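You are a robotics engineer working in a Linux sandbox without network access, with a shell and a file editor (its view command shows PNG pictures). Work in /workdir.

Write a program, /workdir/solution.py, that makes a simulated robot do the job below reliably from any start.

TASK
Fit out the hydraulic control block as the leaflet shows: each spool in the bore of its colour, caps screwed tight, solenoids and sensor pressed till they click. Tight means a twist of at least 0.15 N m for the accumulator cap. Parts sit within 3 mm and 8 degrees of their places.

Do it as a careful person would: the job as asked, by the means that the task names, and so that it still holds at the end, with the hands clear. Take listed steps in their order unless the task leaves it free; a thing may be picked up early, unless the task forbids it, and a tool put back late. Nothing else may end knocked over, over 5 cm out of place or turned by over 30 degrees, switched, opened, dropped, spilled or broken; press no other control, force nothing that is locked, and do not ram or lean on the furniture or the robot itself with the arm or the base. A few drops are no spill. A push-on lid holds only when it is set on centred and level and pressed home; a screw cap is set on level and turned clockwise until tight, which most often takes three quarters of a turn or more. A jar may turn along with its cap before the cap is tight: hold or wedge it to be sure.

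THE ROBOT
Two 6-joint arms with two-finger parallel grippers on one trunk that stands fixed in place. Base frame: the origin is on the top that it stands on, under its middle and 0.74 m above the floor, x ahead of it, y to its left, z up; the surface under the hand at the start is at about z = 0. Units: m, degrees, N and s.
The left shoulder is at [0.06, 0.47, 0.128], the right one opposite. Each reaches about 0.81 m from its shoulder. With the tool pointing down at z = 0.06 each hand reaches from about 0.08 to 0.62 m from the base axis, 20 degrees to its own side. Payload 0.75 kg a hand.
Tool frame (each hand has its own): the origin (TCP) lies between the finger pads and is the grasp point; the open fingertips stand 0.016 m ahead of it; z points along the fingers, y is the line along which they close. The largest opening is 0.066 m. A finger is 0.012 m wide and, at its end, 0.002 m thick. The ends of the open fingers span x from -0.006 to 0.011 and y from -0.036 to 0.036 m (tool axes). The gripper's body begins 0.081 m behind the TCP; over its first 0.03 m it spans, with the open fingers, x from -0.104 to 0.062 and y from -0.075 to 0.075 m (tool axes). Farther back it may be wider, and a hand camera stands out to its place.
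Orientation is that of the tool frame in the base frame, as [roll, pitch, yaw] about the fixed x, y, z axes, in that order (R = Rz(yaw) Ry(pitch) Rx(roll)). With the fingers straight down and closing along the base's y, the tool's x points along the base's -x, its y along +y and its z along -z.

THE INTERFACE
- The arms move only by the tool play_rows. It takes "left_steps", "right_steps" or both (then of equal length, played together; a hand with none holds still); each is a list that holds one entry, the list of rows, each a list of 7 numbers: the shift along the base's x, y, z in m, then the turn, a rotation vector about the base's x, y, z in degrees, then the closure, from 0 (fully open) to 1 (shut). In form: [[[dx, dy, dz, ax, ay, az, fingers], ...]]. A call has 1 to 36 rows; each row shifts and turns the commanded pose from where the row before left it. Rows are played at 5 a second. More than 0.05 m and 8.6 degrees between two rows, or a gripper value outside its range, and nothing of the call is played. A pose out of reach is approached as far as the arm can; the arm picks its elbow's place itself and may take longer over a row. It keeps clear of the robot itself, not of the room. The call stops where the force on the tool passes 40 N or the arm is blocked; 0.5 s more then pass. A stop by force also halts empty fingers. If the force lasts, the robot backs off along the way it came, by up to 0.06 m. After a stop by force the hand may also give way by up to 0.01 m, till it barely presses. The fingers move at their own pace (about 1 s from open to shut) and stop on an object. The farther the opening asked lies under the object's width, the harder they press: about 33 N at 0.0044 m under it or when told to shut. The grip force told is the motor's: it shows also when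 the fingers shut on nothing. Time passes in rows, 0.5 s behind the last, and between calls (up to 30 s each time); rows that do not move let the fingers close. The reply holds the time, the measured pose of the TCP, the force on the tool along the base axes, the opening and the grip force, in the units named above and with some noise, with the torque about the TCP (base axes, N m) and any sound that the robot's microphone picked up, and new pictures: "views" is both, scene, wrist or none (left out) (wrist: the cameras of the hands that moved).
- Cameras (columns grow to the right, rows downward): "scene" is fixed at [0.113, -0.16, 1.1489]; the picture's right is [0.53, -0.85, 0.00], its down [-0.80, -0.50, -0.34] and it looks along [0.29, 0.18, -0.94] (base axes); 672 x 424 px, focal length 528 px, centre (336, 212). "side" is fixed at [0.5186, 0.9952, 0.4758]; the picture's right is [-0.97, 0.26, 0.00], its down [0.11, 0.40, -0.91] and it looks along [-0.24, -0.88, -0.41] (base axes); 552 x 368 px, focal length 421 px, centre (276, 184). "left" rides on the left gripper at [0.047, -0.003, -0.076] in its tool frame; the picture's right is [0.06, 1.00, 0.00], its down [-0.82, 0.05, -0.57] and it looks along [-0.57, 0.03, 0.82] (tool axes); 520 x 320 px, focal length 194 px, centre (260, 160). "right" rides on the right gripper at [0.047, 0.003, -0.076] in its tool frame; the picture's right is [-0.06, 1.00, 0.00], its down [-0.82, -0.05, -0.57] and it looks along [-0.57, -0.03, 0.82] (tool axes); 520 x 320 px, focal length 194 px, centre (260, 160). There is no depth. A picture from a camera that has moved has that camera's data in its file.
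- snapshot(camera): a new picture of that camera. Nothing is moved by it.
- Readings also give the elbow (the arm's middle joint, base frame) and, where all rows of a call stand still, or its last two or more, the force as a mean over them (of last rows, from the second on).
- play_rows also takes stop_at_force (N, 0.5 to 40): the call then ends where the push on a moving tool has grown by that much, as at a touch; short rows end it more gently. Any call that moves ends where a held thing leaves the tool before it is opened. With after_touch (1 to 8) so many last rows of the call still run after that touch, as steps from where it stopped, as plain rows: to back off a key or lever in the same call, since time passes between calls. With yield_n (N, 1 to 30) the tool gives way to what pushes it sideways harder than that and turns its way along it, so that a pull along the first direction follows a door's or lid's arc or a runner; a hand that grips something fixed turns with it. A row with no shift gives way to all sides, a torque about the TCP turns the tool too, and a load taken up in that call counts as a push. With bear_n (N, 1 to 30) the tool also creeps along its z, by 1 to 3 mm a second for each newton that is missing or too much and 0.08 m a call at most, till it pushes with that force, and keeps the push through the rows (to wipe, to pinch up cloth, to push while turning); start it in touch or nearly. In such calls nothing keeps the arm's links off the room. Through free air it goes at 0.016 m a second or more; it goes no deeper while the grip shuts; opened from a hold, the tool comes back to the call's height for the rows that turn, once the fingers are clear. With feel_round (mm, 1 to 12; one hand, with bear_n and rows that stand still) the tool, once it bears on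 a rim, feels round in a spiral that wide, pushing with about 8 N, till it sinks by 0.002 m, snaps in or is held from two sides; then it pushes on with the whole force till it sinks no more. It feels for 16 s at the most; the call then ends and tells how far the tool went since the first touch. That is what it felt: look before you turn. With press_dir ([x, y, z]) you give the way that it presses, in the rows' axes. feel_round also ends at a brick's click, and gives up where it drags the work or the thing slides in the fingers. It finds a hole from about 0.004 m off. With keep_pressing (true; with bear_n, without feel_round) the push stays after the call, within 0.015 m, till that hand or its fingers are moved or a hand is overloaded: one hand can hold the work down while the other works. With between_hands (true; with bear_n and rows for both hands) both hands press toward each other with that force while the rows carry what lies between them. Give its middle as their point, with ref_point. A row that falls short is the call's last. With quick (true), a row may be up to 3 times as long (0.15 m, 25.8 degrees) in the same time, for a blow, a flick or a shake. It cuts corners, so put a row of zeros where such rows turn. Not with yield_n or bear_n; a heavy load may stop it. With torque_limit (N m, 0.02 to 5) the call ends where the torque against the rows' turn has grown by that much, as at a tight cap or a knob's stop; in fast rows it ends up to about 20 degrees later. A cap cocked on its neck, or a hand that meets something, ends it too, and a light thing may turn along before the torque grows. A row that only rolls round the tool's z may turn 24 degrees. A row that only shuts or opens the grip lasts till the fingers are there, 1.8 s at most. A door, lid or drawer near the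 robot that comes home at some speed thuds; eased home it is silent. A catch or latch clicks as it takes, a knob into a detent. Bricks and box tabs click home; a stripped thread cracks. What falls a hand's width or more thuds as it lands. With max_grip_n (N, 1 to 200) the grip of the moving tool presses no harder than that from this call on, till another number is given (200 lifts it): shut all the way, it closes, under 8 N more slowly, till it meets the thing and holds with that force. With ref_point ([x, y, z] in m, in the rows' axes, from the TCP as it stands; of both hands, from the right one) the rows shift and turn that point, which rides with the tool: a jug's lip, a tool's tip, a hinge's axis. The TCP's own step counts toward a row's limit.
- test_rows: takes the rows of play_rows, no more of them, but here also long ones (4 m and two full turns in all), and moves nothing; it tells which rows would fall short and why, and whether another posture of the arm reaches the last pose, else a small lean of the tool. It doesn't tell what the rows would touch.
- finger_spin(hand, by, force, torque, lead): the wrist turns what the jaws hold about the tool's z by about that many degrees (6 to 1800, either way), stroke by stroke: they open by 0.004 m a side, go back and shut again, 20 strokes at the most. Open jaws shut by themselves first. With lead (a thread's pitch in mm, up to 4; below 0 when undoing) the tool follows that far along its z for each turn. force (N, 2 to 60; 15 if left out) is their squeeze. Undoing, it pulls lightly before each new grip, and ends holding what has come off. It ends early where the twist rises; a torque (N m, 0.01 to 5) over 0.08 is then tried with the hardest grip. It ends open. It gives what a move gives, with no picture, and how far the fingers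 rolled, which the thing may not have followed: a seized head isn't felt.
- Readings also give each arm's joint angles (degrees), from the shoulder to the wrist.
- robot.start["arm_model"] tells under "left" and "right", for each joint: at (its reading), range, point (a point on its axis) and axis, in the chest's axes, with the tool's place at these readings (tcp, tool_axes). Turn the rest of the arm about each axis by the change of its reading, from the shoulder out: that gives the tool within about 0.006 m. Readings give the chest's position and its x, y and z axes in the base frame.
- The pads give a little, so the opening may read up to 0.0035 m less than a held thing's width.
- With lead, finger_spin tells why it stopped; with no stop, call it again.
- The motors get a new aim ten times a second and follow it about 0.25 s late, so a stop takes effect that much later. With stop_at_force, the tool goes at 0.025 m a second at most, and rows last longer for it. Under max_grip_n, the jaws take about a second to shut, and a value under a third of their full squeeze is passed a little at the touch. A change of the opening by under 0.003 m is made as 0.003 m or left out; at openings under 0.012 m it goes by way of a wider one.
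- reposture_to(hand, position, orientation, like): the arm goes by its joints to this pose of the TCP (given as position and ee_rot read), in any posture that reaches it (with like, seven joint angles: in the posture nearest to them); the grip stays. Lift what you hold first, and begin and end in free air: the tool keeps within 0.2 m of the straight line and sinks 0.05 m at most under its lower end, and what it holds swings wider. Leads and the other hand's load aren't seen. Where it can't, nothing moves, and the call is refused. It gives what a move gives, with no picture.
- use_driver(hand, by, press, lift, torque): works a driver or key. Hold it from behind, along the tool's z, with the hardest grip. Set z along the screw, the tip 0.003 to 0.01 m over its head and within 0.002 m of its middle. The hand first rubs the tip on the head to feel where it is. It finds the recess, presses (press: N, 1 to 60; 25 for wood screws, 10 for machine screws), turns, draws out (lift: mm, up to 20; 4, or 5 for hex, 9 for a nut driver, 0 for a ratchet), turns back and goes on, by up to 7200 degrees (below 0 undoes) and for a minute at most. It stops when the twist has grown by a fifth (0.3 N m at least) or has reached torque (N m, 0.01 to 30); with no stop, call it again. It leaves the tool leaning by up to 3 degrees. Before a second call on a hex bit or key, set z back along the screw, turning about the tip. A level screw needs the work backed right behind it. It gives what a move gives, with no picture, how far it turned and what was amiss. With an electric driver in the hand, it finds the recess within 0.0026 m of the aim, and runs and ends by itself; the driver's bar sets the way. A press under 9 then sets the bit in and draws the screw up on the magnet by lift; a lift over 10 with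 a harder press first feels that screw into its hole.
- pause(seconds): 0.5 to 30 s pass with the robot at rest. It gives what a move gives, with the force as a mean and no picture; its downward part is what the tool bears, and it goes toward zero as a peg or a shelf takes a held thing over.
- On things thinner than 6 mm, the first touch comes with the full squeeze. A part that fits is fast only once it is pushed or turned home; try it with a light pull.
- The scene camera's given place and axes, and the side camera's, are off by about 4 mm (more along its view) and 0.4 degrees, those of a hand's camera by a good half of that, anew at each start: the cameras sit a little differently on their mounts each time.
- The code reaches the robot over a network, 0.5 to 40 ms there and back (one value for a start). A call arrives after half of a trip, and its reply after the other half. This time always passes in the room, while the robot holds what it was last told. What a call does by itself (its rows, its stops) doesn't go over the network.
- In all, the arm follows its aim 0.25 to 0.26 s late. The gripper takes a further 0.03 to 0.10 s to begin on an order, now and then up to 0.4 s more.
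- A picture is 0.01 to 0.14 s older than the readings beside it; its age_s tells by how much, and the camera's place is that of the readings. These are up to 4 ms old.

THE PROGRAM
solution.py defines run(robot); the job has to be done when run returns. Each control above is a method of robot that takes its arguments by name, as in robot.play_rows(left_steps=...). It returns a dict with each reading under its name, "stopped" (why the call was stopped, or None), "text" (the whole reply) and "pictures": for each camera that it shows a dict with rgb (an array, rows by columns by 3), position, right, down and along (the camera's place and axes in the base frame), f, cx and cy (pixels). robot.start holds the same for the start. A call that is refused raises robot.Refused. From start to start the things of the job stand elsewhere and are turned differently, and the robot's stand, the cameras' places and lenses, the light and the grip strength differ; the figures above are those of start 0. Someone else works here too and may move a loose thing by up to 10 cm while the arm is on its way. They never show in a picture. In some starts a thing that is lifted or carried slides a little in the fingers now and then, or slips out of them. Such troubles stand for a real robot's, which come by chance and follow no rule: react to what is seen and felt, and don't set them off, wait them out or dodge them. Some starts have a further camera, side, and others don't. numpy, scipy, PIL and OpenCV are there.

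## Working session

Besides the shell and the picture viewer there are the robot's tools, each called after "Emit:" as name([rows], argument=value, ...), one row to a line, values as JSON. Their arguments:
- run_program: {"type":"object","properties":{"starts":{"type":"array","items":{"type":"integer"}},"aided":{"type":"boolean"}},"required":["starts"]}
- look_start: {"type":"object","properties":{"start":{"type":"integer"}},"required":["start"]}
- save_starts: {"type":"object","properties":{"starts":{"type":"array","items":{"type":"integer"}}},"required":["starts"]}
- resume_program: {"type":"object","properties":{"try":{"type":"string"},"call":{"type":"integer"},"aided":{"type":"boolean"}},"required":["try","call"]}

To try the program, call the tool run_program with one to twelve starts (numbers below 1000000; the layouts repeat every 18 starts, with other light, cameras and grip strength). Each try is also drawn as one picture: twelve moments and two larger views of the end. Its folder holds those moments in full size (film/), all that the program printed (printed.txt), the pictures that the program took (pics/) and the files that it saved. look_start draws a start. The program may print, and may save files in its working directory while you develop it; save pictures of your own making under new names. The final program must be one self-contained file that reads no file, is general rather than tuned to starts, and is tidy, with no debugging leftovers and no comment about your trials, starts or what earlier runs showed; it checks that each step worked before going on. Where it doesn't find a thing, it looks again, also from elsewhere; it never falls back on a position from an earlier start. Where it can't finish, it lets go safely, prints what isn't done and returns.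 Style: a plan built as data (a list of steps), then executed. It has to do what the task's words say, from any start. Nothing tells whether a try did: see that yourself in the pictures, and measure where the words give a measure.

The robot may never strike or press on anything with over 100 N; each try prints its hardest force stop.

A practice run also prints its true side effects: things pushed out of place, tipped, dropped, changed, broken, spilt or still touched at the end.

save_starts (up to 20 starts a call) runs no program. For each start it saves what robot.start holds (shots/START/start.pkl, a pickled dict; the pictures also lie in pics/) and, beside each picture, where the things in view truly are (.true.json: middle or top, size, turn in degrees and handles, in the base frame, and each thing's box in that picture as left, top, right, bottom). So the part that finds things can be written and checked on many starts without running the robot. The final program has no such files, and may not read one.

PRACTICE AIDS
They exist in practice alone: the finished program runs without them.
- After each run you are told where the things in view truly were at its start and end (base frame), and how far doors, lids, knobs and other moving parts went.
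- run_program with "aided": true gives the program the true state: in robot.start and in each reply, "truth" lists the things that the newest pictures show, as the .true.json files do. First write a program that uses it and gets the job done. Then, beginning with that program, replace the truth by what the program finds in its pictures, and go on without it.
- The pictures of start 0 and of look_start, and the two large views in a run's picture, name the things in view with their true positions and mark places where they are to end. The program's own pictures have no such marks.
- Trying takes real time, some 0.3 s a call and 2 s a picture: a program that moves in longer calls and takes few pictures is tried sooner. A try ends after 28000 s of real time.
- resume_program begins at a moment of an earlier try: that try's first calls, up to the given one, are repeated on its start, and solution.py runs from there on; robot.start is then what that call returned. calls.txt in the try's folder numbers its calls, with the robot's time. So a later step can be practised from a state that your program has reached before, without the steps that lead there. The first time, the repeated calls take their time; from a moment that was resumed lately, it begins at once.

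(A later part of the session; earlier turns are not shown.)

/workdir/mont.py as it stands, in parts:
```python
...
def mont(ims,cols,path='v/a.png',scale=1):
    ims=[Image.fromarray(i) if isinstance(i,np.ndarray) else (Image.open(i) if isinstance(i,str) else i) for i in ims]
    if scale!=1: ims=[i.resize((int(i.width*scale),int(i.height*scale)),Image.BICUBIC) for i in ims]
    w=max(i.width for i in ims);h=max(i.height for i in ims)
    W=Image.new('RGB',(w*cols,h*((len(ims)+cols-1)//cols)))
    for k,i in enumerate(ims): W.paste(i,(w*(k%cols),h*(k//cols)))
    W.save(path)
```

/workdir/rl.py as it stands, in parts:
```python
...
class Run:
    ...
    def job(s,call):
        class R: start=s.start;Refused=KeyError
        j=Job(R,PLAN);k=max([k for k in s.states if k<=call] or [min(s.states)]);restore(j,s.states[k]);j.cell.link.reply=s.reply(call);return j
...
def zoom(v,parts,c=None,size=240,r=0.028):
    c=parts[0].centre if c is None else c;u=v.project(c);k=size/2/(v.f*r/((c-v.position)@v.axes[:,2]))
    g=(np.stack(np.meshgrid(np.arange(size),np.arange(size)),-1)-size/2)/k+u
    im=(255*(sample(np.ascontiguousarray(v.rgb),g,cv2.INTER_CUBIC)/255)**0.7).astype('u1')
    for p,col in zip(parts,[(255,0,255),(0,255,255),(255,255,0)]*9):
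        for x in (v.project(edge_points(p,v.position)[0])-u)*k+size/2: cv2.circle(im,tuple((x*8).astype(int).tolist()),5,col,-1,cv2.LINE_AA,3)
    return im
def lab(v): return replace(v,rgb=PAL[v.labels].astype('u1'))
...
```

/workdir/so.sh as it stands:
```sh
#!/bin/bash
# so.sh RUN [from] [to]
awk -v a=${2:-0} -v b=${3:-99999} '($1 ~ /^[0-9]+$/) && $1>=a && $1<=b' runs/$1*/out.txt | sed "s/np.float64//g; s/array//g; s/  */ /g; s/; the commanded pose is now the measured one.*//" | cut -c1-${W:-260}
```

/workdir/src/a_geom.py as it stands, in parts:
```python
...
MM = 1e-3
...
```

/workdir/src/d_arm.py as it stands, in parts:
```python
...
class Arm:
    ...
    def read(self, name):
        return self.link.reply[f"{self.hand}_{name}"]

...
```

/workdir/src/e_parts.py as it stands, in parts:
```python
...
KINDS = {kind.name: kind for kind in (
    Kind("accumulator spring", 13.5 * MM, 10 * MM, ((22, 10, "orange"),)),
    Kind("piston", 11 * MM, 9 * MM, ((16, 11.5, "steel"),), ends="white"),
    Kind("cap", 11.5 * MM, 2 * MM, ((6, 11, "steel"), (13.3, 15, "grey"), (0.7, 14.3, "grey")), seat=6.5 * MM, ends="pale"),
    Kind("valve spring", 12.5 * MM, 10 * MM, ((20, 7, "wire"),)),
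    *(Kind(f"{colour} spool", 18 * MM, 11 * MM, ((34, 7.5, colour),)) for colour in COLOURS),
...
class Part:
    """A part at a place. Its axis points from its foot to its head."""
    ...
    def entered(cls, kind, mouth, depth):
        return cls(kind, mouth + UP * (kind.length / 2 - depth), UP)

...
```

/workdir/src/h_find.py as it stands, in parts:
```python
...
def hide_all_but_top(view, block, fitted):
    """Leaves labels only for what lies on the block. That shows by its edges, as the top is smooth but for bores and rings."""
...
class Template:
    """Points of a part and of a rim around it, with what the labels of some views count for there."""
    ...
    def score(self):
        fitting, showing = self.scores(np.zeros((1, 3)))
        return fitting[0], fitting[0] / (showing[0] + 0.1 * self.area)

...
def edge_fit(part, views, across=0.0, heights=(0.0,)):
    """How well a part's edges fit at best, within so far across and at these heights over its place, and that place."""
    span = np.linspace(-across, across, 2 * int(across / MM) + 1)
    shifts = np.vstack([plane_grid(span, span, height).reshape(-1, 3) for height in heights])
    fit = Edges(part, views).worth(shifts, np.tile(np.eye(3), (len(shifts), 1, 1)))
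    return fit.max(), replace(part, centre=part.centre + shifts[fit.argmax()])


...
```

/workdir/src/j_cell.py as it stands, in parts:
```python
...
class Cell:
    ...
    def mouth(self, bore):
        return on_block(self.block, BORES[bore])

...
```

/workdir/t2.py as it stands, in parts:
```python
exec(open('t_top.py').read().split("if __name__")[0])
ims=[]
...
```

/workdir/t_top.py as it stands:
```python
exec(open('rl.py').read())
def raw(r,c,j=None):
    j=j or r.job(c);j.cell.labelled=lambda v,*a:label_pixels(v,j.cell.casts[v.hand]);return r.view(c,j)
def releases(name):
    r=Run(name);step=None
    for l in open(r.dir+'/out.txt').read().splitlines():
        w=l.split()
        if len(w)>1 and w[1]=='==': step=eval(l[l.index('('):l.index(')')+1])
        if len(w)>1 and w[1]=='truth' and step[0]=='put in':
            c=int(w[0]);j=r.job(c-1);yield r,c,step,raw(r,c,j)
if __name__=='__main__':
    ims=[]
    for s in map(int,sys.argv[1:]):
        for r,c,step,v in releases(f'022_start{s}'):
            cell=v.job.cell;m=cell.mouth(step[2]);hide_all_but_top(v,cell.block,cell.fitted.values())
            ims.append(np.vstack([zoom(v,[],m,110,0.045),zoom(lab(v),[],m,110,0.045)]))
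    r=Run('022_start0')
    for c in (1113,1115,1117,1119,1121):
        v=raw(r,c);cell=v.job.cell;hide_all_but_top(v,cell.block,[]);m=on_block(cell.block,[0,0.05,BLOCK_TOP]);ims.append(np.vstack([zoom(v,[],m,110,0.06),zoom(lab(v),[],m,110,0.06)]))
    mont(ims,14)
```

```bash
cd /workdir; for s in 0 2 8 9 10 11 12 13 14 15 16 17; do f=runs/024_start$s/out.txt; echo "--- $s: $(grep '==' $f | tail -1) $(tail -2 $f | tr '\n' ' ' | cut -c1-80)"; grep -E "TROUBLE|NOT THERE|NO HOLD|STUCK|lost at|after|! " $f | grep -v "'heard': 'snap'" | sed "s/; the commanded pose is now the measured one.*//" | cut -c1-170; done
```

```text
--- 0: 1126 == ('put in', 'strainer', 'strainer') t2520 real3627 KeyError: 'budget'  
 259   NO HOLD 0.0429
 319      ! play_rows {'stopped': 'stopped in row 13 (left hand): the torque grew by the amount asked
 342   NO HOLD 0.0429
 359      ! play_rows {'stopped': 'stopped in row 7 (right hand): the force on the tool passed its limit at 40 N (the readings are from after the stop)
 359 TROUBLE the right arm was stopped in row 7 (right hand): the force on the tool passed its limit at 40 N (the readings are from after the stop)
 419      ! play_rows {'stopped': 'stopped in row 11 (right hand): the torque grew by the amount asked
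 662      ! play_rows {'stopped': 'stopped in row 26 (left hand): the held thing left the tool
 662 TROUBLE the left arm was stopped in row 26 (left hand): the held thing left the tool
 662   lost at [376.99 103.16 125.04]
 864 TROUBLE the strainer didn't go into its bore
1125 TROUBLE no strainer was found that a hand can take
--- 2: 1271 == ('put in', 'strainer', 'strainer') t2767 real3890 KeyError: 'budget'  
 303      ! play_rows {'stopped': 'stopped in row 35 (right hand): the torque grew by the amount asked
 570   NO HOLD 0.0279
 858 TROUBLE the strainer didn't go into its bore
1096 TROUBLE no strainer was found that a hand can take
1270 TROUBLE no strainer was found that a hand can take
--- 8: 1198 == ('put in', 'strainer', 'strainer') t2611 real3804 KeyError: 'budget'  
 156   NOT THERE
 318      ! play_rows {'stopped': 'stopped in row 36 (right hand): the torque grew by the amount asked
1105 TROUBLE the strainer didn't go into its bore
--- 9: 1275 == ('put in', 'strainer', 'strainer') t2602 real3819 KeyError: 'budget'  
 153   NOT THERE
 314      ! play_rows {'stopped': 'stopped in row 36 (left hand): the torque grew by the amount asked
 386      ! play_rows {'stopped': 'stopped in row 8 (right hand): the torque grew by the amount asked
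 937 TROUBLE the strainer didn't go into its bore
1114 TROUBLE no strainer was found that a hand can take
1274 TROUBLE no strainer was found that a hand can take
--- 10: 1297 == ('press home', 'sensor', 'sensor') t2806 real4033 1302   press 10 left -0.0 [ 0.88  0.45 -0.1 ] [-0.3, 0.3, 6.0] 1304 DONE real406
 344      ! play_rows {'stopped': 'stopped in row 13 (left hand): the torque grew by the amount asked
 711      ! play_rows {'stopped': 'stopped in row 4 (right hand): the held thing left the tool
 711 TROUBLE the right arm was stopped in row 4 (right hand): the held thing left the tool
 711   lost at [ 370.7  -278.18  105.55]
 807      ! play_rows {'stopped': 'stopped in row 30 (left hand): the held thing left the tool
 807 TROUBLE the left arm was stopped in row 30 (left hand): the held thing left the tool
 807   lost at [344.89 112.47 128.98]
 989 TROUBLE there is no free way for the right arm
 997      ! play_rows {'heard': 'thud'}
1265 TROUBLE there is no free way for the left arm
--- 11: 1280 == ('put in', 'strainer', 'strainer') t2488 real3608 KeyError: 'budget'  
 289      ! play_rows {'stopped': 'stopped in row 29 (left hand): the torque grew by the amount asked
 353      ! play_rows {'stopped': 'stopped in row 36 (right hand): the torque grew by the amount asked
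 863 TROUBLE there is no free way for the right arm
 979 TROUBLE the strainer didn't go into its bore
1279 TROUBLE no strainer was found that a hand can take
--- 12: 1164 == ('put in', 'strainer', 'strainer') t2507 real3688 KeyError: 'budget'  
 293      ! play_rows {'stopped': 'stopped in row 36 (left hand): the torque grew by the amount asked
 364      ! play_rows {'stopped': 'stopped in row 12 (right hand): the torque grew by the amount asked
 781   NO HOLD 0.0407
 793   NO HOLD 0.0356
 804   NO HOLD 0.0407
 881 TROUBLE the strainer didn't go into its bore
1163 TROUBLE no strainer was found that a hand can take
--- 13: 1243 == ('put in', 'strainer', 'strainer') t2614 real3699 KeyError: 'budget'  
 155   NOT THERE
 297      ! play_rows {'stopped': 'stopped in row 11 (left hand): the torque grew by the amount asked
 371      ! play_rows {'stopped': 'stopped in row 12 (left hand): the torque grew by the amount asked
1079 TROUBLE the strainer didn't go into its bore
1242 TROUBLE no strainer was found that a hand can take
--- 14: 1330 == ('put in', 'solenoid', 'gold') t2654 real3936 KeyError: 'budget'  
 324      ! play_rows {'stopped': 'stopped in row 36 (right hand): the torque grew by the amount asked
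 419      ! play_rows {'stopped': 'stopped in row 11 (right hand): the torque grew by the amount asked
1069 TROUBLE no solenoid was found that a hand can take
1199 TROUBLE no solenoid was found that a hand can take
1329 TROUBLE no solenoid was found that a hand can take
--- 15: 1149 == ('put in', 'strainer', 'strainer') t2567 real3619 KeyError: 'budget'  
 274      ! play_rows {'stopped': 'stopped in row 35 (left hand): the torque grew by the amount asked
 342      ! play_rows {'stopped': 'stopped in row 13 (right hand): the torque grew by the amount asked
 759 TROUBLE the strainer didn't go into its bore
 998 TROUBLE no strainer was found that a hand can take
1148 TROUBLE no strainer was found that a hand can take
--- 16: 1289 == ('put in', 'strainer', 'strainer') t2656 real3900 KeyError: 'budget'  
 315      ! play_rows {'stopped': 'stopped in row 9 (right hand): the torque grew by the amount asked
 385      ! play_rows {'stopped': 'stopped in row 12 (right hand): the torque grew by the amount asked
 808 TROUBLE there is no free way for the right arm
 925 TROUBLE the strainer didn't go into its bore
1112 TROUBLE no strainer was found that a hand can take
1288 TROUBLE no strainer was found that a hand can take
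--- 17: 1170 == ('put in', 'strainer', 'strainer') t2725 real3987 KeyError: 'budget'  
 231 TROUBLE the accumulator spring didn't go into its bore
 371      ! play_rows {'stopped': 'stopped in row 13 (left hand): the torque grew by the amount asked
 450      ! play_rows {'stopped': 'stopped in row 27 (right hand): the force on the tool passed its limit at 47 N (the readings are from after the stop)
 458      ! play_rows {'stopped': 'stopped in row 3 (right hand): the torque grew by the amount asked
 776   NO HOLD 0.0412
 788   NO HOLD 0.0413
 799   NO HOLD 0.0413
 810   NO HOLD 0.0412
 822   NO HOLD 0.0413
 912 TROUBLE the solenoid didn't go into its bore
 948 TROUBLE there is no free way for the right arm
1204 TROUBLE the strainer didn't go into its bore
```

```bash
cd /workdir && ./so.sh 024_start15 715 800; ./so.sh 024_start10 1190 1304 | cut -c1-220
```

```text
 716 truth [('valve spring', [1.4, -1.3, -53.0], 0), ('gold spool', [1.4, -1.3, -26.0], 0), ('shift solenoid', [1.4, -1.3, 20.0], 0)]
 716 == ('press home', 'solenoid', 'gold') t1742 real2556
 724 press 10 right -0.0 [-0.37 -0.83 0.84] [-0.2, -1.3, 11.4]
 725 ! play_rows {'heard': 'snap'}
 725 press 15 right -0.0 [-0.52 -0.79 -0.11] [-0.3, -1.6, 11.1]
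 726 == ('put in', 'strainer', 'strainer') t1766 real2589
 726 plan ('right', 'strainer', ([ 439., -152., 18.]), -10.0, (0.4), None)
 731 found strainer [ 438. -152. 18.] z1.00 s0.71
 731 plan ('right', 'strainer', ([ 438., -152., 18.]), -10.0, (0.4), None)
 735 grip: polish [-0.02 -0.05 0.11] miss [ 0.05 -0.36 2.14]
 736 miss [-0.16 -0.75 0.14]
 740 held [ 1.03 0. 19.83] -9.4 -> [ 0.86 0.5 20.19] -9.1 fit 33 true [ 0.77 -1.99 20.88] tilt 0 (mine 0)
 746 down 5.0 [ 0.57 0.52 -1.74]
 747 down 5.0 [ 0.36 -0.11 -7.8 ]
 748 down 11.0 [-0.14 -0.08 -9.27]
 752 truth [('oil strainer', [3.0, -1.0, -4.0], 0)]
 759 found 
 759 on top [] [('shift solenoid', [0.357, -0.025, 0.095], 0), ('shift solenoid', [0.356, 0.025, 0.095], 0), ('shift solenoid', [0.357, -0.125, 0.095], 0)]
 759 TROUBLE the strainer didn't go into its bore
 772 found 
 772 on top [] [('shift solenoid', [0.357, -0.025, 0.095], 0), ('shift solenoid', [0.356, 0.025, 0.095], 0), ('shift solenoid', [0.357, -0.125, 0.095], 0)]
 782 found 
1190 held [ 3.01 -0. 13.72] -52.1 -> [ 2.4 -0.16 14.55] -51.2 fit 43 true [ 7.26 4.15 16.35] tilt 1 (mine 1)
1192 down 7.0 [-0.7 0.49 -8.47]
1196 truth [('valve spring', [-5.9, 3.3, -53.0], 0), ('gold spool', [-4.9, 4.3, -26.0], 0), ('shift solenoid', [-4.9, 3.3, 20.0], 0)]
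1196 == ('press home', 'solenoid', 'gold') t2566 real3740
1200 press 10 left -0.0 [0.36 0.02 0.83] [-1.1, 2.8, 10.8]
1201 ! play_rows {'heard': 'snap'}
1201 press 15 left -0.0 [ 0.33 -0.32 -0.23] [-1.0, 0.3, 13.2]
1202 == ('put in', 'strainer', 'strainer') t2584 real3762
1202 plan ('left', 'strainer', ([426., 28., 17.]), -10.0, (0.5), None)
1207 found strainer [426. 29. 18.] z1.00 s0.72
1207 plan ('left', 'strainer', ([426., 29., 18.]), -10.0, (0.5), None)
1212 grip: polish [0. 0.04 0.03] miss [ 0.26 -1.15 -0.28]
1216 held [ 2.24 -0. 19.63] -10.5 -> [ 1.84 -0.23 19.68] -10.2 fit 37 true [ 7.35 -1.15 20.08] tilt 1 (mine 0)
1222 down 5.0 [ 0.16 0.61 -2.22]
1223 down 5.0 [-0.15 0.93 -6.19]
1224 down 11.0 [ 0.02 0.97 -9.18]
1225 down 11.0 [ -0.11 1.31 -11.37]
1229 truth [('oil strainer', [-4.8, 4.3, -4.0], 0)]
1229 == ('push down', 'strainer', 'strainer') t2639 real3826
1233 press 8 left -0.0 [ 1.06 -0.22 -0.21] [1.2, -1.5, 7.8]
1234 == ('put in', 'sensor', 'sensor') t2652 real3841
1234 plan ('left', 'sensor', ([155., 73., 9.]), -75.0, (14.4), ([ 0.44, -0.02, 0.01]))
1239 found sensor [156. 72. 9.] z0.00 s0.82
1239 plan ('right', 'sensor', ([156., 72., 9.]), 90.0, (16.2), ([ 0.44, -0.06, 0.01]))
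1245 grip: polish [ 0.02 -0.56 -0.36] miss [-0.17 1.05 1.64]
1246 miss [0.08 0.64 0.66]
1250 held [ 8.95 -0. 13.57] 91.5 -> [ 8.16 -0.93 14.76] 93.0 fit 40 
1253 plan ('left', 'sensor', ([440., -60., 10.]), -38.0, (3.8), None)
1258 found sensor [440. -60. 9.] z-0.00 s0.81
1258 plan ('left', 'sensor', ([440., -60., 9.]), -38.0, (4.5), None)
1262 grip: polish [ 0.01 -0.24 -0.65] miss [ 2.25 -0.22 3.09]
1263 miss [ 2.13 0.46 -0.36]
1265 TROUBLE there is no free way for the left arm
1269 held [-2.14 -0. 19.46] -40.0 -> [-2.26 0. 20.51] -39.7 fit 38 
1272 == ('put in', 'sensor', 'sensor') t2754 real3965
1272 plan ('left', 'sensor', ([440., -40., 10.]), -52.0, (5.8), None)
1277 found sensor [440. -38. 9.] z-0.00 s0.87
1277 plan ('left', 'sensor', ([440., -38., 9.]), -52.0, (6.2), None)
1281 grip: polish [ 0.05 -0.3 -0.13] miss [-0.94 -0.44 1.57]
1282 miss [-1.62 -0.76 1.79]
1287 held [-0.98 0. 18.46] -53.5 -> [-1.24 -0.27 19. ] -53.5 fit 37 
1292 down 5.0 [ 0.66 -0.07 -3.69]
1293 down 13.0 [ 0.64 0.89 -11.64]
1297 truth []
1297 == ('press home', 'sensor', 'sensor') t2806 real4033
1302 ! play_rows {'heard': 'snap'}
1302 press 10 left -0.0 [ 0.88 0.45 -0.1 ] [-0.3, 0.3, 6.0]
1304 DONE real4060
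```

```bash
cd /workdir && cat > t1.py <<'E'
exec(open('t_top.py').read().split("if __name__")[0])
ims=[]
for s in (15,0,2,8,9,10,11,12,13,16,17):
    for r,c,step,v in releases(f'024_start{s}'):
        if step[1]!='strainer': continue
        cell=v.job.cell;m=cell.mouth(step[2]);p=Part.entered(KINDS['strainer'],m,22*MM)
        a=zoom(lab(v),[p],m,130,0.045)
        hide_all_but_top(v,cell.block,cell.fitted.values())
        print(s,[Template(replace(p, kind=replace(p.kind, ends=e)), [v]).score() for e in (None,'glare')],edge_fit(p,[v])[0])
        ims.append(np.vstack([zoom(v,[],m,130,0.045),a,zoom(lab(v),[p],m,130,0.045)]))
mont(ims,11)
E
python3 t1.py
```

```text
15 [(np.float64(-9.41043505416161), np.float64(-0.05800388377211088)), (np.float64(-21.846797275382908), np.float64(-0.1346589273142883))] 43.165524
0 [(np.float64(0.0), np.float64(0.0)), (np.float64(0.0), np.float64(0.0))] 27.94616
2 [(np.float64(0.0), np.float64(0.0)), (np.float64(0.0), np.float64(0.0))] 42.10135
8 [(np.float64(0.0), np.float64(0.0)), (np.float64(0.0), np.float64(0.0))] 29.42743
9 [(np.float64(0.0), np.float64(0.0)), (np.float64(0.0), np.float64(0.0))] 39.038437
10 [(np.float64(119.98688566529911), np.float64(0.46752753836918054)), (np.float64(99.63647500289238), np.float64(0.38823239416202865))] 42.751892
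11 [(np.float64(0.0), np.float64(0.0)), (np.float64(0.0), np.float64(0.0))] 52.541893
12 [(np.float64(-36.45439097516633), np.float64(-0.7412417335476111)), (np.float64(-37.5849694201753), np.float64(-0.7642302379245158))] 29.504576
13 [(np.float64(0.0), np.float64(0.0)), (np.float64(0.0), np.float64(0.0))] 43.08375
16 [(np.float64(0.0), np.float64(0.0)), (np.float64(0.0), np.float64(0.0))] 37.82236
17 [(np.float64(0.0), np.float64(0.0)), (np.float64(0.0), np.float64(0.0))] 17.984188
```

View /workdir/v/a.png

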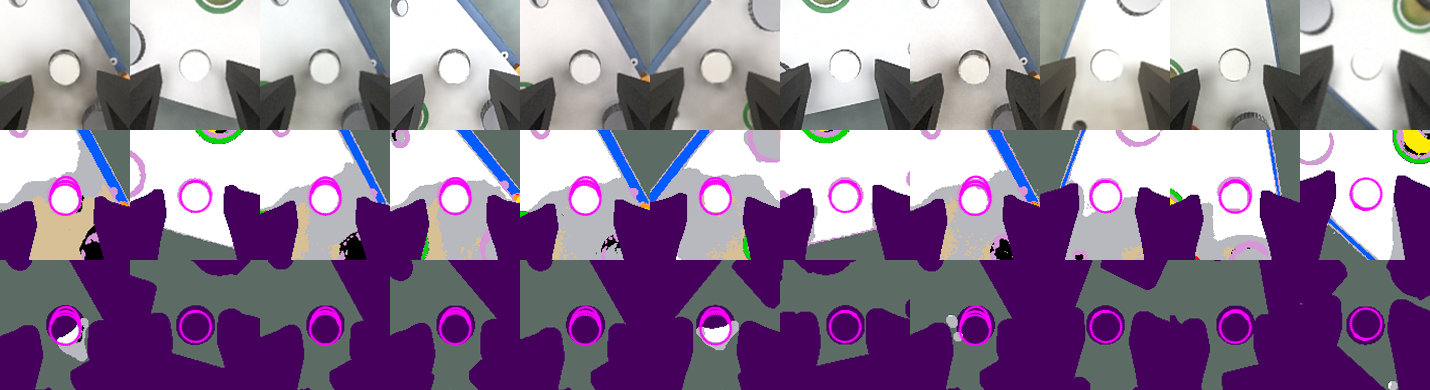

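View /workdir/runs/024_start10/film.png

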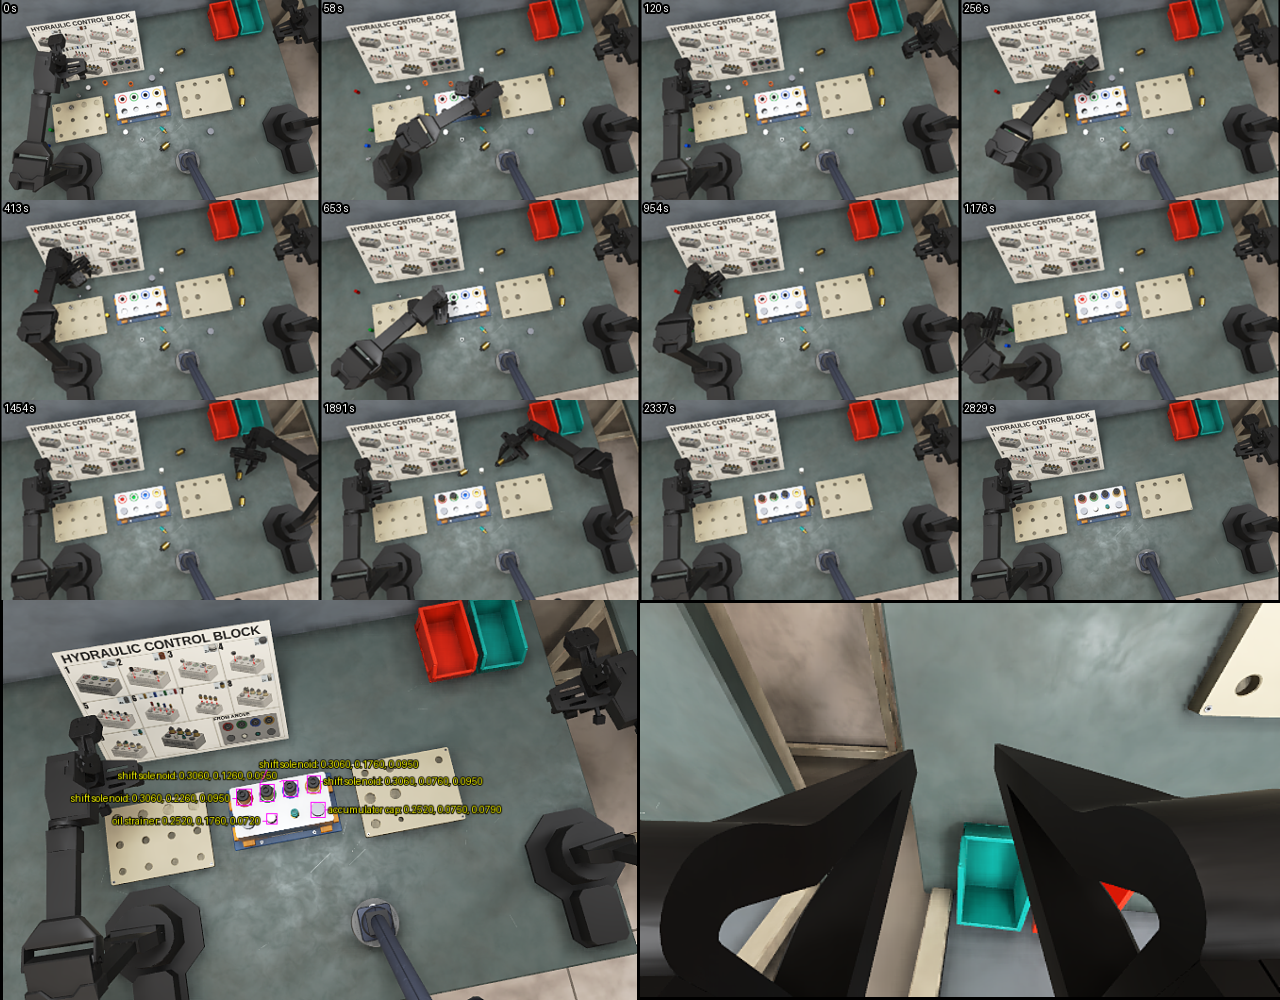

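```bash
cd /workdir && W=200 ./so.sh 024_start17 150 262; echo; W=200 ./so.sh 024_start17 436 462
```

```text
 151 found accumulator spring [492. 231. 12.] z1.00 s0.83
 151 plan ('left', 'accumulator spring', ([492., 231., 12.]), -20.0, (3.6), None)
 155 grip: polish [ 0.19 -0.09 0.31] miss [-0.56 -0.13 1.32]
 160 held [ 0.25 0. 18.9 ] -20.0 -> [ 3.42 -0.27 19.14] -18.5 fit 57 true [ 1.02 1.12 19.9 ] tilt 0 (mine 2)
 163 held [ 3.42 -0.27 19.14] -18.5 -> [ 4.86 -0.66 22.01] -18.5 fit 40 true [ 0.64 -1.64 19.84] tilt 2 (mine 0)
 165 held [ 4.86 -0.66 22.01] -18.5 -> [ 5.2 -0.54 21.94] -18.5 fit 34 true [ 0.82 -1.47 19.49] tilt 2 (mine 0)
 168 down 5.0 [ 0.42 -1.47 -1.16]
 169 down 5.0 [-0.06 -2.77 -1.7 ]
 170 down 5.0 [-0.25 -3.1 -1.93]
 173 held [ 5.2 -0.54 21.94] -18.5 -> [ 5.84 -0.32 22.22] -18.5 fit 29 true [ 0.16 -1.62 19.11] tilt 9 (mine 0)
 177 down 5.0 [-0.02 0.25 -0.57]
 178 down 5.0 [-0.16 0.12 -0.53]
 179 down 5.0 [ 0.16 -1.14 -1.5 ]
 183 held [ 5.84 -0.32 22.22] -18.5 -> [ 6.49 -0.32 22.49] -18.5 fit 33 true [ 0.93 1.14 19.24] tilt 11 (mine 0)
 186 down 5.0 [-2.42 -0.29 0.62]
 187 down 5.0 [-1.76 0.12 -0.81]
 188 down 5.0 [-0.3 -0.5 -1.03]
 191 held [ 6.49 -0.32 22.49] -18.5 -> [ 6.54 -0.16 22.73] -18.5 fit 31 true [ 0.7 0.4 19.22] tilt 11 (mine 0)
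 193 down 5.0 [ 2.18 -1.98 0.89]
 194 down 5.0 [ 3.07 -1.31 -2.11]
 195 down 5.0 [ 4.73 -1.75 -2.64]
 198 held [ 6.54 -0.16 22.73] -18.5 -> [ 6.46 -0.23 22.92] -18.5 fit 34 true [-0.62 0.95 18.46] tilt 16 (mine 0)
 201 down 5.0 [-0.49 -2.29 -0.53]
 202 down 5.0 [ 0.72 -2.7 -1.51]
 203 down 5.0 [ 1.18 -2.27 -1.64]
 206 held [ 6.46 -0.23 22.92] -18.5 -> [ 7.1 0.16 23.4 ] -18.8 fit 33 true [ 0.23 0.64 18.7 ] tilt 17 (mine 0)
 208 down 5.0 [ 0.42 1.19 -1.24]
 209 down 5.0 [ 0.96 0.51 -1.7 ]
 210 down 5.0 [ 1.51 -0.18 -2.15]
 213 held [ 7.1 0.16 23.4 ] -18.8 -> [ 6.34 -0.27 22.66] -18.8 fit 35 true [-0.33 0.64 18.5 ] tilt 17 (mine 0)
 219 down 5.0 [-2.62 0.12 -1.13]
 220 down 5.0 [-0.82 -0.32 -1.4 ]
 221 down 5.0 [ 0.67 -0.85 -1.6 ]
 224 held [ 6.34 -0.27 22.66] -18.8 -> [ 5.88 -0.16 22.68] -18.8 fit 33 true [-0.88 0.21 18.15] tilt 20 (mine 0)
 226 down 5.0 [ 4.01 -1.5 0.15]
 227 down 5.0 [ 4.83 -1.62 -3.63]
 228 down 10.0 [ 5.4 -1.61 -3.96]
 229 down 10.0 [ 8.23 -2.74 -5.41]
 230 down 10.0 [10.06 -3.48 -6.97]
 231 TROUBLE the accumulator spring didn't go into its bore
 236 held [ 5.88 -0.16 22.68] -18.8 -> [-0.63 -0.04 21.89] -19.4 fit 47 true [-2.35 -2.44 16.33] tilt 25 (mine 1)
 238 held [-0.63 -0.04 21.89] -19.4 -> [-0.69 0.07 21.86] -19.7 fit 48 true [-1.43 -2.03 16.98] tilt 24 (mine 0)
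 241 == ('put in', 'accumulator spring', 'right accumulator') t489 real929
 241 plan ('right', 'accumulator spring', ([240., -80., 11.]), -20.0, (0.3), None)
 246 found accumulator spring [245. -68. 11.] z1.00 s0.88
 246 plan ('right', 'accumulator spring', ([245., -68., 11.]), -20.0, (0.3), None)
 250 grip: polish [ 0.26 0.07 -0.14] miss [-0.17 0.11 -0.07]
 254 held [ 1.07 -0. 17.97] -20.7 -> [ 1.6 0. 17.34] -20.7 fit 46 true [ 3.16 -1.27 18.83] tilt 0 (mine 0)
 256 down 5.0 [-0.06 0.45 -3.95]
 257 down 9.1 [-0.24 0.18 -9.28]

 436 stroke [ 0.29 -0.59 -0.98] 0.0289
 440 rolled to 149 [ 0.76 0.51 -2.1 ] 0.0289
 445 stroke [-0.09 -0.81 0.41] 0.029
 449 twist [0.24 0.14 0.15 0.21]
 450 ! play_rows {'stopped': 'stopped in row 27 (right hand): the force on the tool passed its limit at 47 N (the readings are from after the stop)
 450 rolled to -16 [ -4.73 -16.76 0.69] 0.0
 455 stroke [ 0.21 -0.1 -0.78] 0.029
 457 twist [0.24 0.1 ]
 458 ! play_rows {'stopped': 'stopped in row 3 (right hand): the torque grew by the amount asked
 458 rolled to -138 [-0.17 0.09 -0.68] 0.0289
```

```bash
cd /workdir && W=200 ./so.sh 024_start17 760 960; echo; W=200 ./so.sh 024_start12 768 830
```

```text
 763 press 10 left 10.0 [-1.3 2.16 -0.37] [3.4, -3.3, 10.0]
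 764 ! play_rows {'heard': 'snap'}
 764 press 15 left 10.0 [-1.27 2.39 -1.64] [-1.7, 1.3, 12.2]
 765 == ('put in', 'solenoid', 'blue') t1774 real2679
 765 plan ('right', 'solenoid', ([ 473., -358., 15.]), 90.0, (11.1), ([ 0.18, -0.1 , 0.01]))
 771 found solenoid [ 473. -356. 14.] z0.00 s0.67
 771 plan ('right', 'solenoid', ([ 473., -356., 14.]), 90.0, (12.7), ([ 0.18, -0.1 , 0.01]))
 775 grip: polish [ 0.28 0.2 -0.57] miss [ 0.38 -0.54 3.89]
 776 miss [ 0.27 -0.45 3.98]
 776 NO HOLD 0.0412
 777 plan ('right', 'solenoid', ([ 473., -356., 14.]), -90.0, (12.9), ([ 0.18, -0.1 , 0.01]))
 782 found solenoid [ 473. -356. 14.] z0.01 s0.68
 782 plan ('right', 'solenoid', ([ 473., -356., 14.]), -90.0, (13.2), ([ 0.18, -0.1 , 0.01]))
 787 grip: polish [ 0.26 0.3 -0.31] miss [ 1.2 -0.08 4.23]
 788 miss [1.09 0. 4.32]
 788 NO HOLD 0.0413
 789 plan ('right', 'solenoid', ([ 473., -356., 14.]), 90.0, (16.0), ([ 0.18, -0.1 , 0.01]))
 794 found solenoid [ 474. -353. 15.] z-0.12 s0.49
 794 plan ('right', 'solenoid', ([ 474., -353., 15.]), 110.0, (12.3), ([ 0.22, -0.1 , 0.01]))
 798 grip: polish [ 0.62 1. -1.48] miss [ 1.48 -0.53 4.09]
 799 miss [ 1.27 -0.55 4.17]
 799 NO HOLD 0.0413
 800 plan ('right', 'solenoid', ([ 474., -353., 15.]), -60.0, (12.3), None)
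 805 found solenoid [ 473. -357. 14.] z0.01 s0.66
 805 plan ('right', 'solenoid', ([ 473., -357., 14.]), 90.0, (15.8), ([ 0.18, -0.1 , 0.01]))
 809 grip: polish [ 0.43 0.98 -0.65] miss [ 1.29 -0.36 4.02]
 810 miss [ 1.19 -0.28 4.11]
 810 NO HOLD 0.0412
 811 plan ('right', 'solenoid', ([ 473., -357., 14.]), 75.0, (15.9), ([ 0.18, -0.1 , 0.01]))
 816 found solenoid [ 473. -357. 14.] z0.01 s0.66
 816 plan ('right', 'solenoid', ([ 473., -357., 14.]), -90.0, (16.1), ([ 0.18, -0.1 , 0.01]))
 821 grip: polish [ 0.42 0.27 -0.47] miss [ 0.91 -0.33 4.13]
 822 miss [ 0.9 -0.34 4.12]
 822 NO HOLD 0.0413
 823 plan ('right', 'solenoid', ([ 473., -357., 14.]), 75.0, (16.1), ([ 0.18, -0.1 , 0.01]))
 828 found solenoid [ 474. -352. 15.] z-0.09 s0.52
 828 plan ('right', 'solenoid', ([ 474., -352., 15.]), -60.0, (12.7), None)
 833 grip: polish [ 0.74 0.65 -1.3 ] miss [ 1.07 -0.08 0.54]
 838 held [ 3.03 -0. 13.2 ] -54.9 -> [ 2.99 -0.16 12.96] -55.5 fit 29 true [-1.45 2.04 17.96] tilt 180 (mine 1)
 844 down 7.0 [ 0.78 1.38 -2.21]
 845 down 7.0 [ 1.11 1.67 -2.18]
 846 down 7.0 [ 1.34 1.61 -2.14]
 849 held [ 2.99 -0.16 12.96] -55.5 -> [ 2.99 -0.16 12.96] -56.4 fit 29 true [-1.95 2.01 18.13] tilt 180 (mine 1)
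 852 down 7.0 [ 0.33 1.29 -1.96]
 853 down 7.0 [ 0.78 1.63 -1.98]
 854 down 7.0 [ 0.77 1.85 -2.19]
 857 held [ 2.99 -0.16 12.96] -56.4 -> [ 2.99 -0.16 12.96] -56.4 fit 29 true [-1.38 1.85 17.78] tilt 179 (mine 0)
 863 down 7.0 [-1.6 1.06 -2.17]
 864 down 7.0 [-1.13 1.34 -2.11]
 865 down 7.0 [-0.33 2.15 -2.28]
 868 held [ 2.99 -0.16 12.96] -56.4 -> [ 2.99 -0.16 12.96] -56.4 fit 29 true [-1.42 2. 18.19] tilt 179 (mine 0)
 870 down 7.0 [3.06 1.22 6.23]
 871 down 7.0 [3.72 1.65 6.12]
 872 down 7.0 [4.97 2.5 6.19]
 875 held [ 2.99 -0.16 12.96] -56.4 -> [ 2.93 -0.16 12.93] -57.0 fit 29 true [-1.16 1.89 17.76] tilt 179 (mine 1)
 881 down 7.0 [ 0.17 -0.23 -2.61]
 882 down 7.0 [ 0.42 0.18 -2.24]
 883 down 7.0 [ 1.24 1.05 -2.42]
 886 held [ 2.93 -0.16 12.93] -57.0 -> [ 2.93 -0.16 12.93] -57.0 fit 29 true [-2.05 1.84 17.57] tilt 179 (mine 0)
 889 down 7.0 [ 0.23 2.2 -2.5 ]
 890 down 7.0 [ 0.49 2.27 -2.52]
 891 down 7.0 [ 0.71 2.18 -2.46]
 894 held [ 2.93 -0.16 12.93] -57.0 -> [ 2.87 -0.16 12.9 ] -57.6 fit 28 true [-2.02 2.13 17.62] tilt 180 (mine 1)
 898 down 7.0 [-3.36 1.99 6.2 ]
 899 down 7.0 [-2.02 2.4 6.05]
 900 down 7.0 [0.07 3.04 6.15]
 903 held [ 2.87 -0.16 12.9 ] -57.6 -> [ 1.77 -0.04 12.59] -56.7 fit 30 true [-2.24 2.15 17.25] tilt 177 (mine 1)
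 909 down 7.0 [2.86 0.95 3.23]
 910 down 7.0 [ 2.96 0.87 -3.05]
 911 down 7.0 [ 2.95 0.87 -3.13]
 912 TROUBLE the solenoid didn't go into its bore
 916 held [ 1.77 -0.04 12.59] -56.7 -> [ 1.68 -0.04 12.77] -57.0 fit 28 true [-1.42 1.19 15.29] tilt 86 (mine 90)
 920 == ('put in', 'solenoid', 'blue') t2155 real3337
 920 plan ('right', 'solenoid', ([180., -20., 14.]), -45.0, (3.6), None)
 925 found solenoid [176. -19. 14.] z0.00 s0.66
 925 plan ('right', 'solenoid', ([176., -19., 14.]), 110.0, (8.4), ([ 0.22, -0.1 , 0.01]))
 929 grip: polish [ 0.13 0.11 -0.25] miss [-0.66 -0.86 1.35]
 933 held [ 1.25 -0. 13.7 ] 109.9 -> [ 0.61 -0.16 14.05] 110.2 fit 47 true [ 1.58 -1.53 13.08] tilt 90 (mine 90)
 936 plan ('right', 'solenoid', ([ 220., -100., 14.]), -45.0, (3.5), None)
 941 found solenoid [ 220. -101. 14.] z0.01 s0.65
 941 plan ('right', 'solenoid', ([ 220., -101., 14.]), -45.0, (3.5), None)
 946 grip: polish [ 0.14 0.34 -0.46] miss [-0.33 -0.17 -1.11]
 948 TROUBLE there is no free way for the right arm
 953 held [ 1.34 0. 11.94] -45.3 -> [ 0.69 0. 12.28] -45.6 fit 35 true [ 2.41 1.06 10.68] tilt 90 (mine 90)
 956 == ('put in', 'solenoid', 'blue') t2246 real3452
 956 plan ('right', 'solenoid', ([ 180., -100., 14.]), -45.0, (3.6), None)

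 769 press 10 right -0.0 [0.22 0.01 1.04] [-5.0, -8.0, 4.9]
 770 ! play_rows {'heard': 'snap'}
 770 press 15 right -0.0 [ 0.28 0.12 -0.13] [0.7, 1.2, 16.7]
 771 == ('put in', 'solenoid', 'gold') t1627 real2546
 771 plan ('right', 'solenoid', ([ 343., -467., 16.]), -30.0, (6.9), None)
 776 found solenoid [ 343. -468. 15.] z0.01 s0.47
 776 plan ('right', 'solenoid', ([ 343., -468., 15.]), 90.0, (10.5), ([ 0.14, -0.22, 0.01]))
 780 grip: polish [-0.43 -0.43 -0.93] miss [ 1.69 -0.39 3.62]
 781 miss [ 1.78 -0.37 3.62]
 781 NO HOLD 0.0407
 782 plan ('right', 'solenoid', ([ 343., -468., 15.]), -38.0, (11.0), None)
 787 found solenoid [ 342. -469. 15.] z-0.00 s0.51
 787 plan ('right', 'solenoid', ([ 342., -469., 15.]), -38.0, (10.1), None)
 792 grip: polish [ 0.31 0.75 -1.19] miss [ 1.2 -0.22 3.25]
 793 miss [ 1.19 -0.22 3.25]
 793 NO HOLD 0.0356
 794 plan ('right', 'solenoid', ([ 342., -469., 15.]), -60.0, (10.4), None)
 799 found solenoid [ 343. -468. 14.] z-0.00 s0.62
 799 plan ('right', 'solenoid', ([ 343., -468., 14.]), -90.0, (13.1), ([ 0.14, -0.22, 0.01]))
 803 grip: polish [0.06 0.24 0.09] miss [ 1.33 -2.27 3.82]
 804 miss [ 1.36 -2.33 3.94]
 804 NO HOLD 0.0407
 805 plan ('right', 'solenoid', ([ 343., -468., 14.]), 75.0, (14.7), ([ 0.12, -0.18, 0.01]))
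 810 found solenoid [ 343. -468. 14.] z-0.01 s0.57
 810 plan ('right', 'solenoid', ([ 343., -468., 14.]), 75.0, (14.1), ([ 0.12, -0.18, 0.01]))
 814 grip: polish [-0.15 -0.05 -0.23] miss [ 0.22 -1.07 1.6 ]
 815 miss [ 0.31 -1.17 1.59]
 819 held [ 2.27 0. 13.37] 75.0 -> [ 2.12 0.16 13.96] 73.2 fit 35 true [ 0.87 -1.26 14.49] tilt 87 (mine 88)
 822 plan ('right', 'solenoid', ([ 120., -180., 14.]), -38.0, (1.8), None)
 828 found solenoid [ 122. -179. 14.] z-0.01 s0.55
 828 plan ('right', 'solenoid', ([ 122., -179., 14.]), -38.0, (1.9), None)
```

```bash
cd /workdir && W=170 ./so.sh 024_start0 245 425 | grep -v "stroke\|rolled to 1[45]"; for s in 2 8 9 10 11 12 13 14 15 16 17; do echo "-- $s"; grep -E "twist|rolled to" runs/024_start$s/out.txt | grep -v "rolled to 1[45]" | sed 's/  */ /g' | cut -c1-60 | tr '\n' '|'; echo; done
```

```text
 248 truth [('accumulator spring', [0.4, 1.6, -35.0], 0), ('accumulator piston', [1.4, 1.6, -16.0], 0)]
 248 == ('put in', 'cap', 'left accumulator') t457 real856
 248 plan ('left', 'cap', ([513., 16., 9.]), -30.0, (1.0), None)
 253 found cap [513. 16. 9.] z1.00 s0.72
 253 plan ('left', 'cap', ([513., 16., 9.]), -30.0, (1.0), None)
 258 grip: polish [-0.06 -0.09 -0.07] miss [ 0.01 -0.37 1.79]
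 259 miss [ 0.31 -0.86 4.29]
 259 NO HOLD 0.0429
 260 plan ('left', 'cap', ([513., 16., 9.]), 20.0, (1.9), None)
 266 found cap [513. 16. 9.] z1.00 s0.70
 266 plan ('left', 'cap', ([513., 16., 9.]), 20.0, (2.3), None)
 270 grip: polish [-0.1 -0.06 -0.09] miss [-0.13 0.33 0.44]
 274 held [ 4.81 -0. 17.47] 20.4 -> [ 5.8 0.16 20.29] 21.3 fit 38 
 276 held [ 5.8 0.16 20.29] 21.3 -> [ 5.8 0.16 20.29] 21.3 fit 41 
 281 down 2.0 [ 0.31 0.56 -1.66]
 285 truth [('accumulator piston', [1.9, 1.6, -16.0], 0), ('accumulator spring', [2.9, 1.6, -35.0], 0)]
 285 == ('screw tight', 'cap', 'left accumulator') t544 real971
 319 ! play_rows {'stopped': 'stopped in row 13 (left hand): the torque grew by the amount asked
 319 rolled to 95 [ 1.01 0.66 -0.47] 0.0287
 329 twist [0.34 0.35 0.45 0.34]
 332 truth [('accumulator piston', [1.9, 1.6, -16.0], 0), ('accumulator spring', [2.9, 1.6, -35.0], 0)]
 332 == ('put in', 'cap', 'right accumulator') t690 real1181
 332 plan ('right', 'cap', ([ 523., -221., 10.]), -130.0, (10.9), ([ 0.22, -0.24, 0.01]))
 337 found cap [ 521. -221. 9.] z1.00 s0.82
 337 plan ('right', 'cap', ([ 521., -221., 9.]), -10.0, (0.7), None)
 341 grip: polish [0.11 0.2 0.13] miss [-0.31 0.79 2.96]
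 342 miss [-0.11 0.79 3.45]
 342 NO HOLD 0.0429
 343 plan ('right', 'cap', ([ 521., -221., 9.]), -20.0, (0.8), None)
 348 found cap [ 521. -221. 9.] z1.00 s0.73
 348 plan ('right', 'cap', ([ 521., -221., 9.]), -20.0, (0.8), None)
 352 grip: polish [ 0.04 0.13 -0.21] miss [0.61 0.62 1.76]
 353 miss [0.99 0.93 2.05]
 357 held [ 1.26 0. 19.29] -20.1 -> [ 1. -0.43 19.16] -19.8 fit 33 
 359 ! play_rows {'stopped': 'stopped in row 7 (right hand): the force on the tool passed its limit at 40 N (the readings are from after the stop)
 359 TROUBLE the right arm was stopped in row 7 (right hand): the force on the tool passed its limit at 40 N (the readings are from after the stop)
 363 held [ 1. -0.43 19.16] -19.8 -> [ 0.97 -0.43 18.92] -19.8 fit 37 
 366 == ('put in', 'cap', 'right accumulator') t784 real1283
 366 plan ('right', 'cap', ([240., -60., 10.]), -20.0, (0.7), None)
 371 found cap [239. -60. 10.] z1.00 s0.75
 371 plan ('right', 'cap', ([239., -60., 10.]), -20.0, (0.7), None)
 375 grip: polish [ 0.22 -0.19 -0.06] miss [0.15 0.88 0.64]
 379 held [ 1.74 0. 17.8 ] -19.3 -> [ 2.1 -0.43 17.53] -19.3 fit 35 
 381 down 2.0 [ 0.71 0.49 -1.04]
 385 truth [('accumulator spring', [0.4, 1.6, -35.0], 0), ('accumulator piston', [0.4, 1.6, -16.0], 0)]
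 385 == ('screw tight', 'cap', 'right accumulator') t825 real1334
 408 twist [0.08 0.06]
 419 ! play_rows {'stopped': 'stopped in row 11 (right hand): the torque grew by the amount asked
 419 rolled to 85 [ 0.37 -0.1 -1.06] 0.0289
-- 2
 303 rolled to 27 [ 1.48 0.11 -4.69] 0.0287| 312 twist [0.25 0.2 0.24 0.21]| 425 twist [0.36 0.35 0.3 0.26]|
-- 8
 290 twist [0.08 0.07]| 308 twist [0.1 0.04]| 318 rolled to 33 [ 0.89 -0.19 -1.74] 0.0288| 327 twist [0.33 0.36 0.21 0.23]| 367 twist [0.09 0.08]| 396 twist [0.22 0.26 0.16 0.2 ]|
-- 9
 314 rolled to 29 [ 0.48 -0.54 -1.22] 0.0288| 323 twist [0.11 0.17 0.33 0.32]| 366 twist [0.1 0.04]| 386 rolled to 70 [ 1.6 -0.48 -0.97] 0.0286| 396 twist [0.37 0.29 0.18 0.25]|
-- 10
 258 twist [0.04 0.13 0.02]| 276 twist [0.03 0.09]| 287 twist [0.32 0.16 0.18 0.31]| 344 rolled to 93 [1.06 0.83 0.02] 0.0288| 354 twist [0.39 0.3 0.28 0.12]|
-- 11
 289 rolled to -7 [1.03 0.18 0.6 ] 0.0286| 298 twist [0.3 0.31 0.15 0.09]| 353 rolled to 31 [0.25 0.16 2.5 ] 0.0286| 362 twist [0.27 0.29 0.27 0.32]|
-- 12
 293 rolled to 27 [0.4 1.5 4.7] 0.0288| 302 twist [0.33 0.31 0.34 0.34]| 364 rolled to 89 [ 0.96 -0.43 -0.8 ] 0.0288| 374 twist [0.23 0.27 0.34 0.5 ]|
-- 13
 277 twist [0.1 0.07]| 297 rolled to 86 [ 1.28 0.97 -0.1 ] 0.0286| 307 twist [0.3 0.3 0.26 0.26]| 371 rolled to 91 [0.12 0.38 1.17] 0.0286| 381 twist [0.31 0.33 0.21 0.14]|
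-- 14
 324 rolled to 29 [-0.18 -0.65 -0.3 ] 0.0285| 333 twist [0.3 0.41 0.32 0.35]| 419 rolled to 83 [ 0.45 -0.18 -1.31] 0.0285| 429 twist [0.17 0.29 0.34 0.32]|
-- 15
 274 rolled to 27 [ 0.54 -0.35 -1.17] 0.0285| 283 twist [0.31 0.32 0.44 0.38]| 322 twist [0.03 0.09]| 342 rolled to 91 [ 3.58 -1.99 -0.56] 0.0289| 352 twist [0.2 0.15 0.22 0.3 ]|
-- 16
 313 twist [0.06 0.09]| 315 rolled to 73 [ 2.14 -1.16 -2.06] 0.0288| 325 twist [0.31 0.32 0.37 0.13]| 374 twist [0.04 0.08]| 385 rolled to 90 [-0.19 0.87 -0.71] 0.0285| 395 twist [0.27 0.31 0.36 0.34]|
-- 17
 371 rolled to 93 [ 0.74 0.4 -1.17] 0.0287| 381 twist [0.32 0.25 0.22 0.16]| 449 twist [0.24 0.14 0.15 0.21]| 450 rolled to -16 [ -4.73 -16.76 0.69] 0.0| 457 twist [0.24 0.1 ]| 458 rolled to -138 [-0.17 0.09 -0.68] 0.0289| 467 twist [0.25 0.15 0.24 0.3 ]|
```

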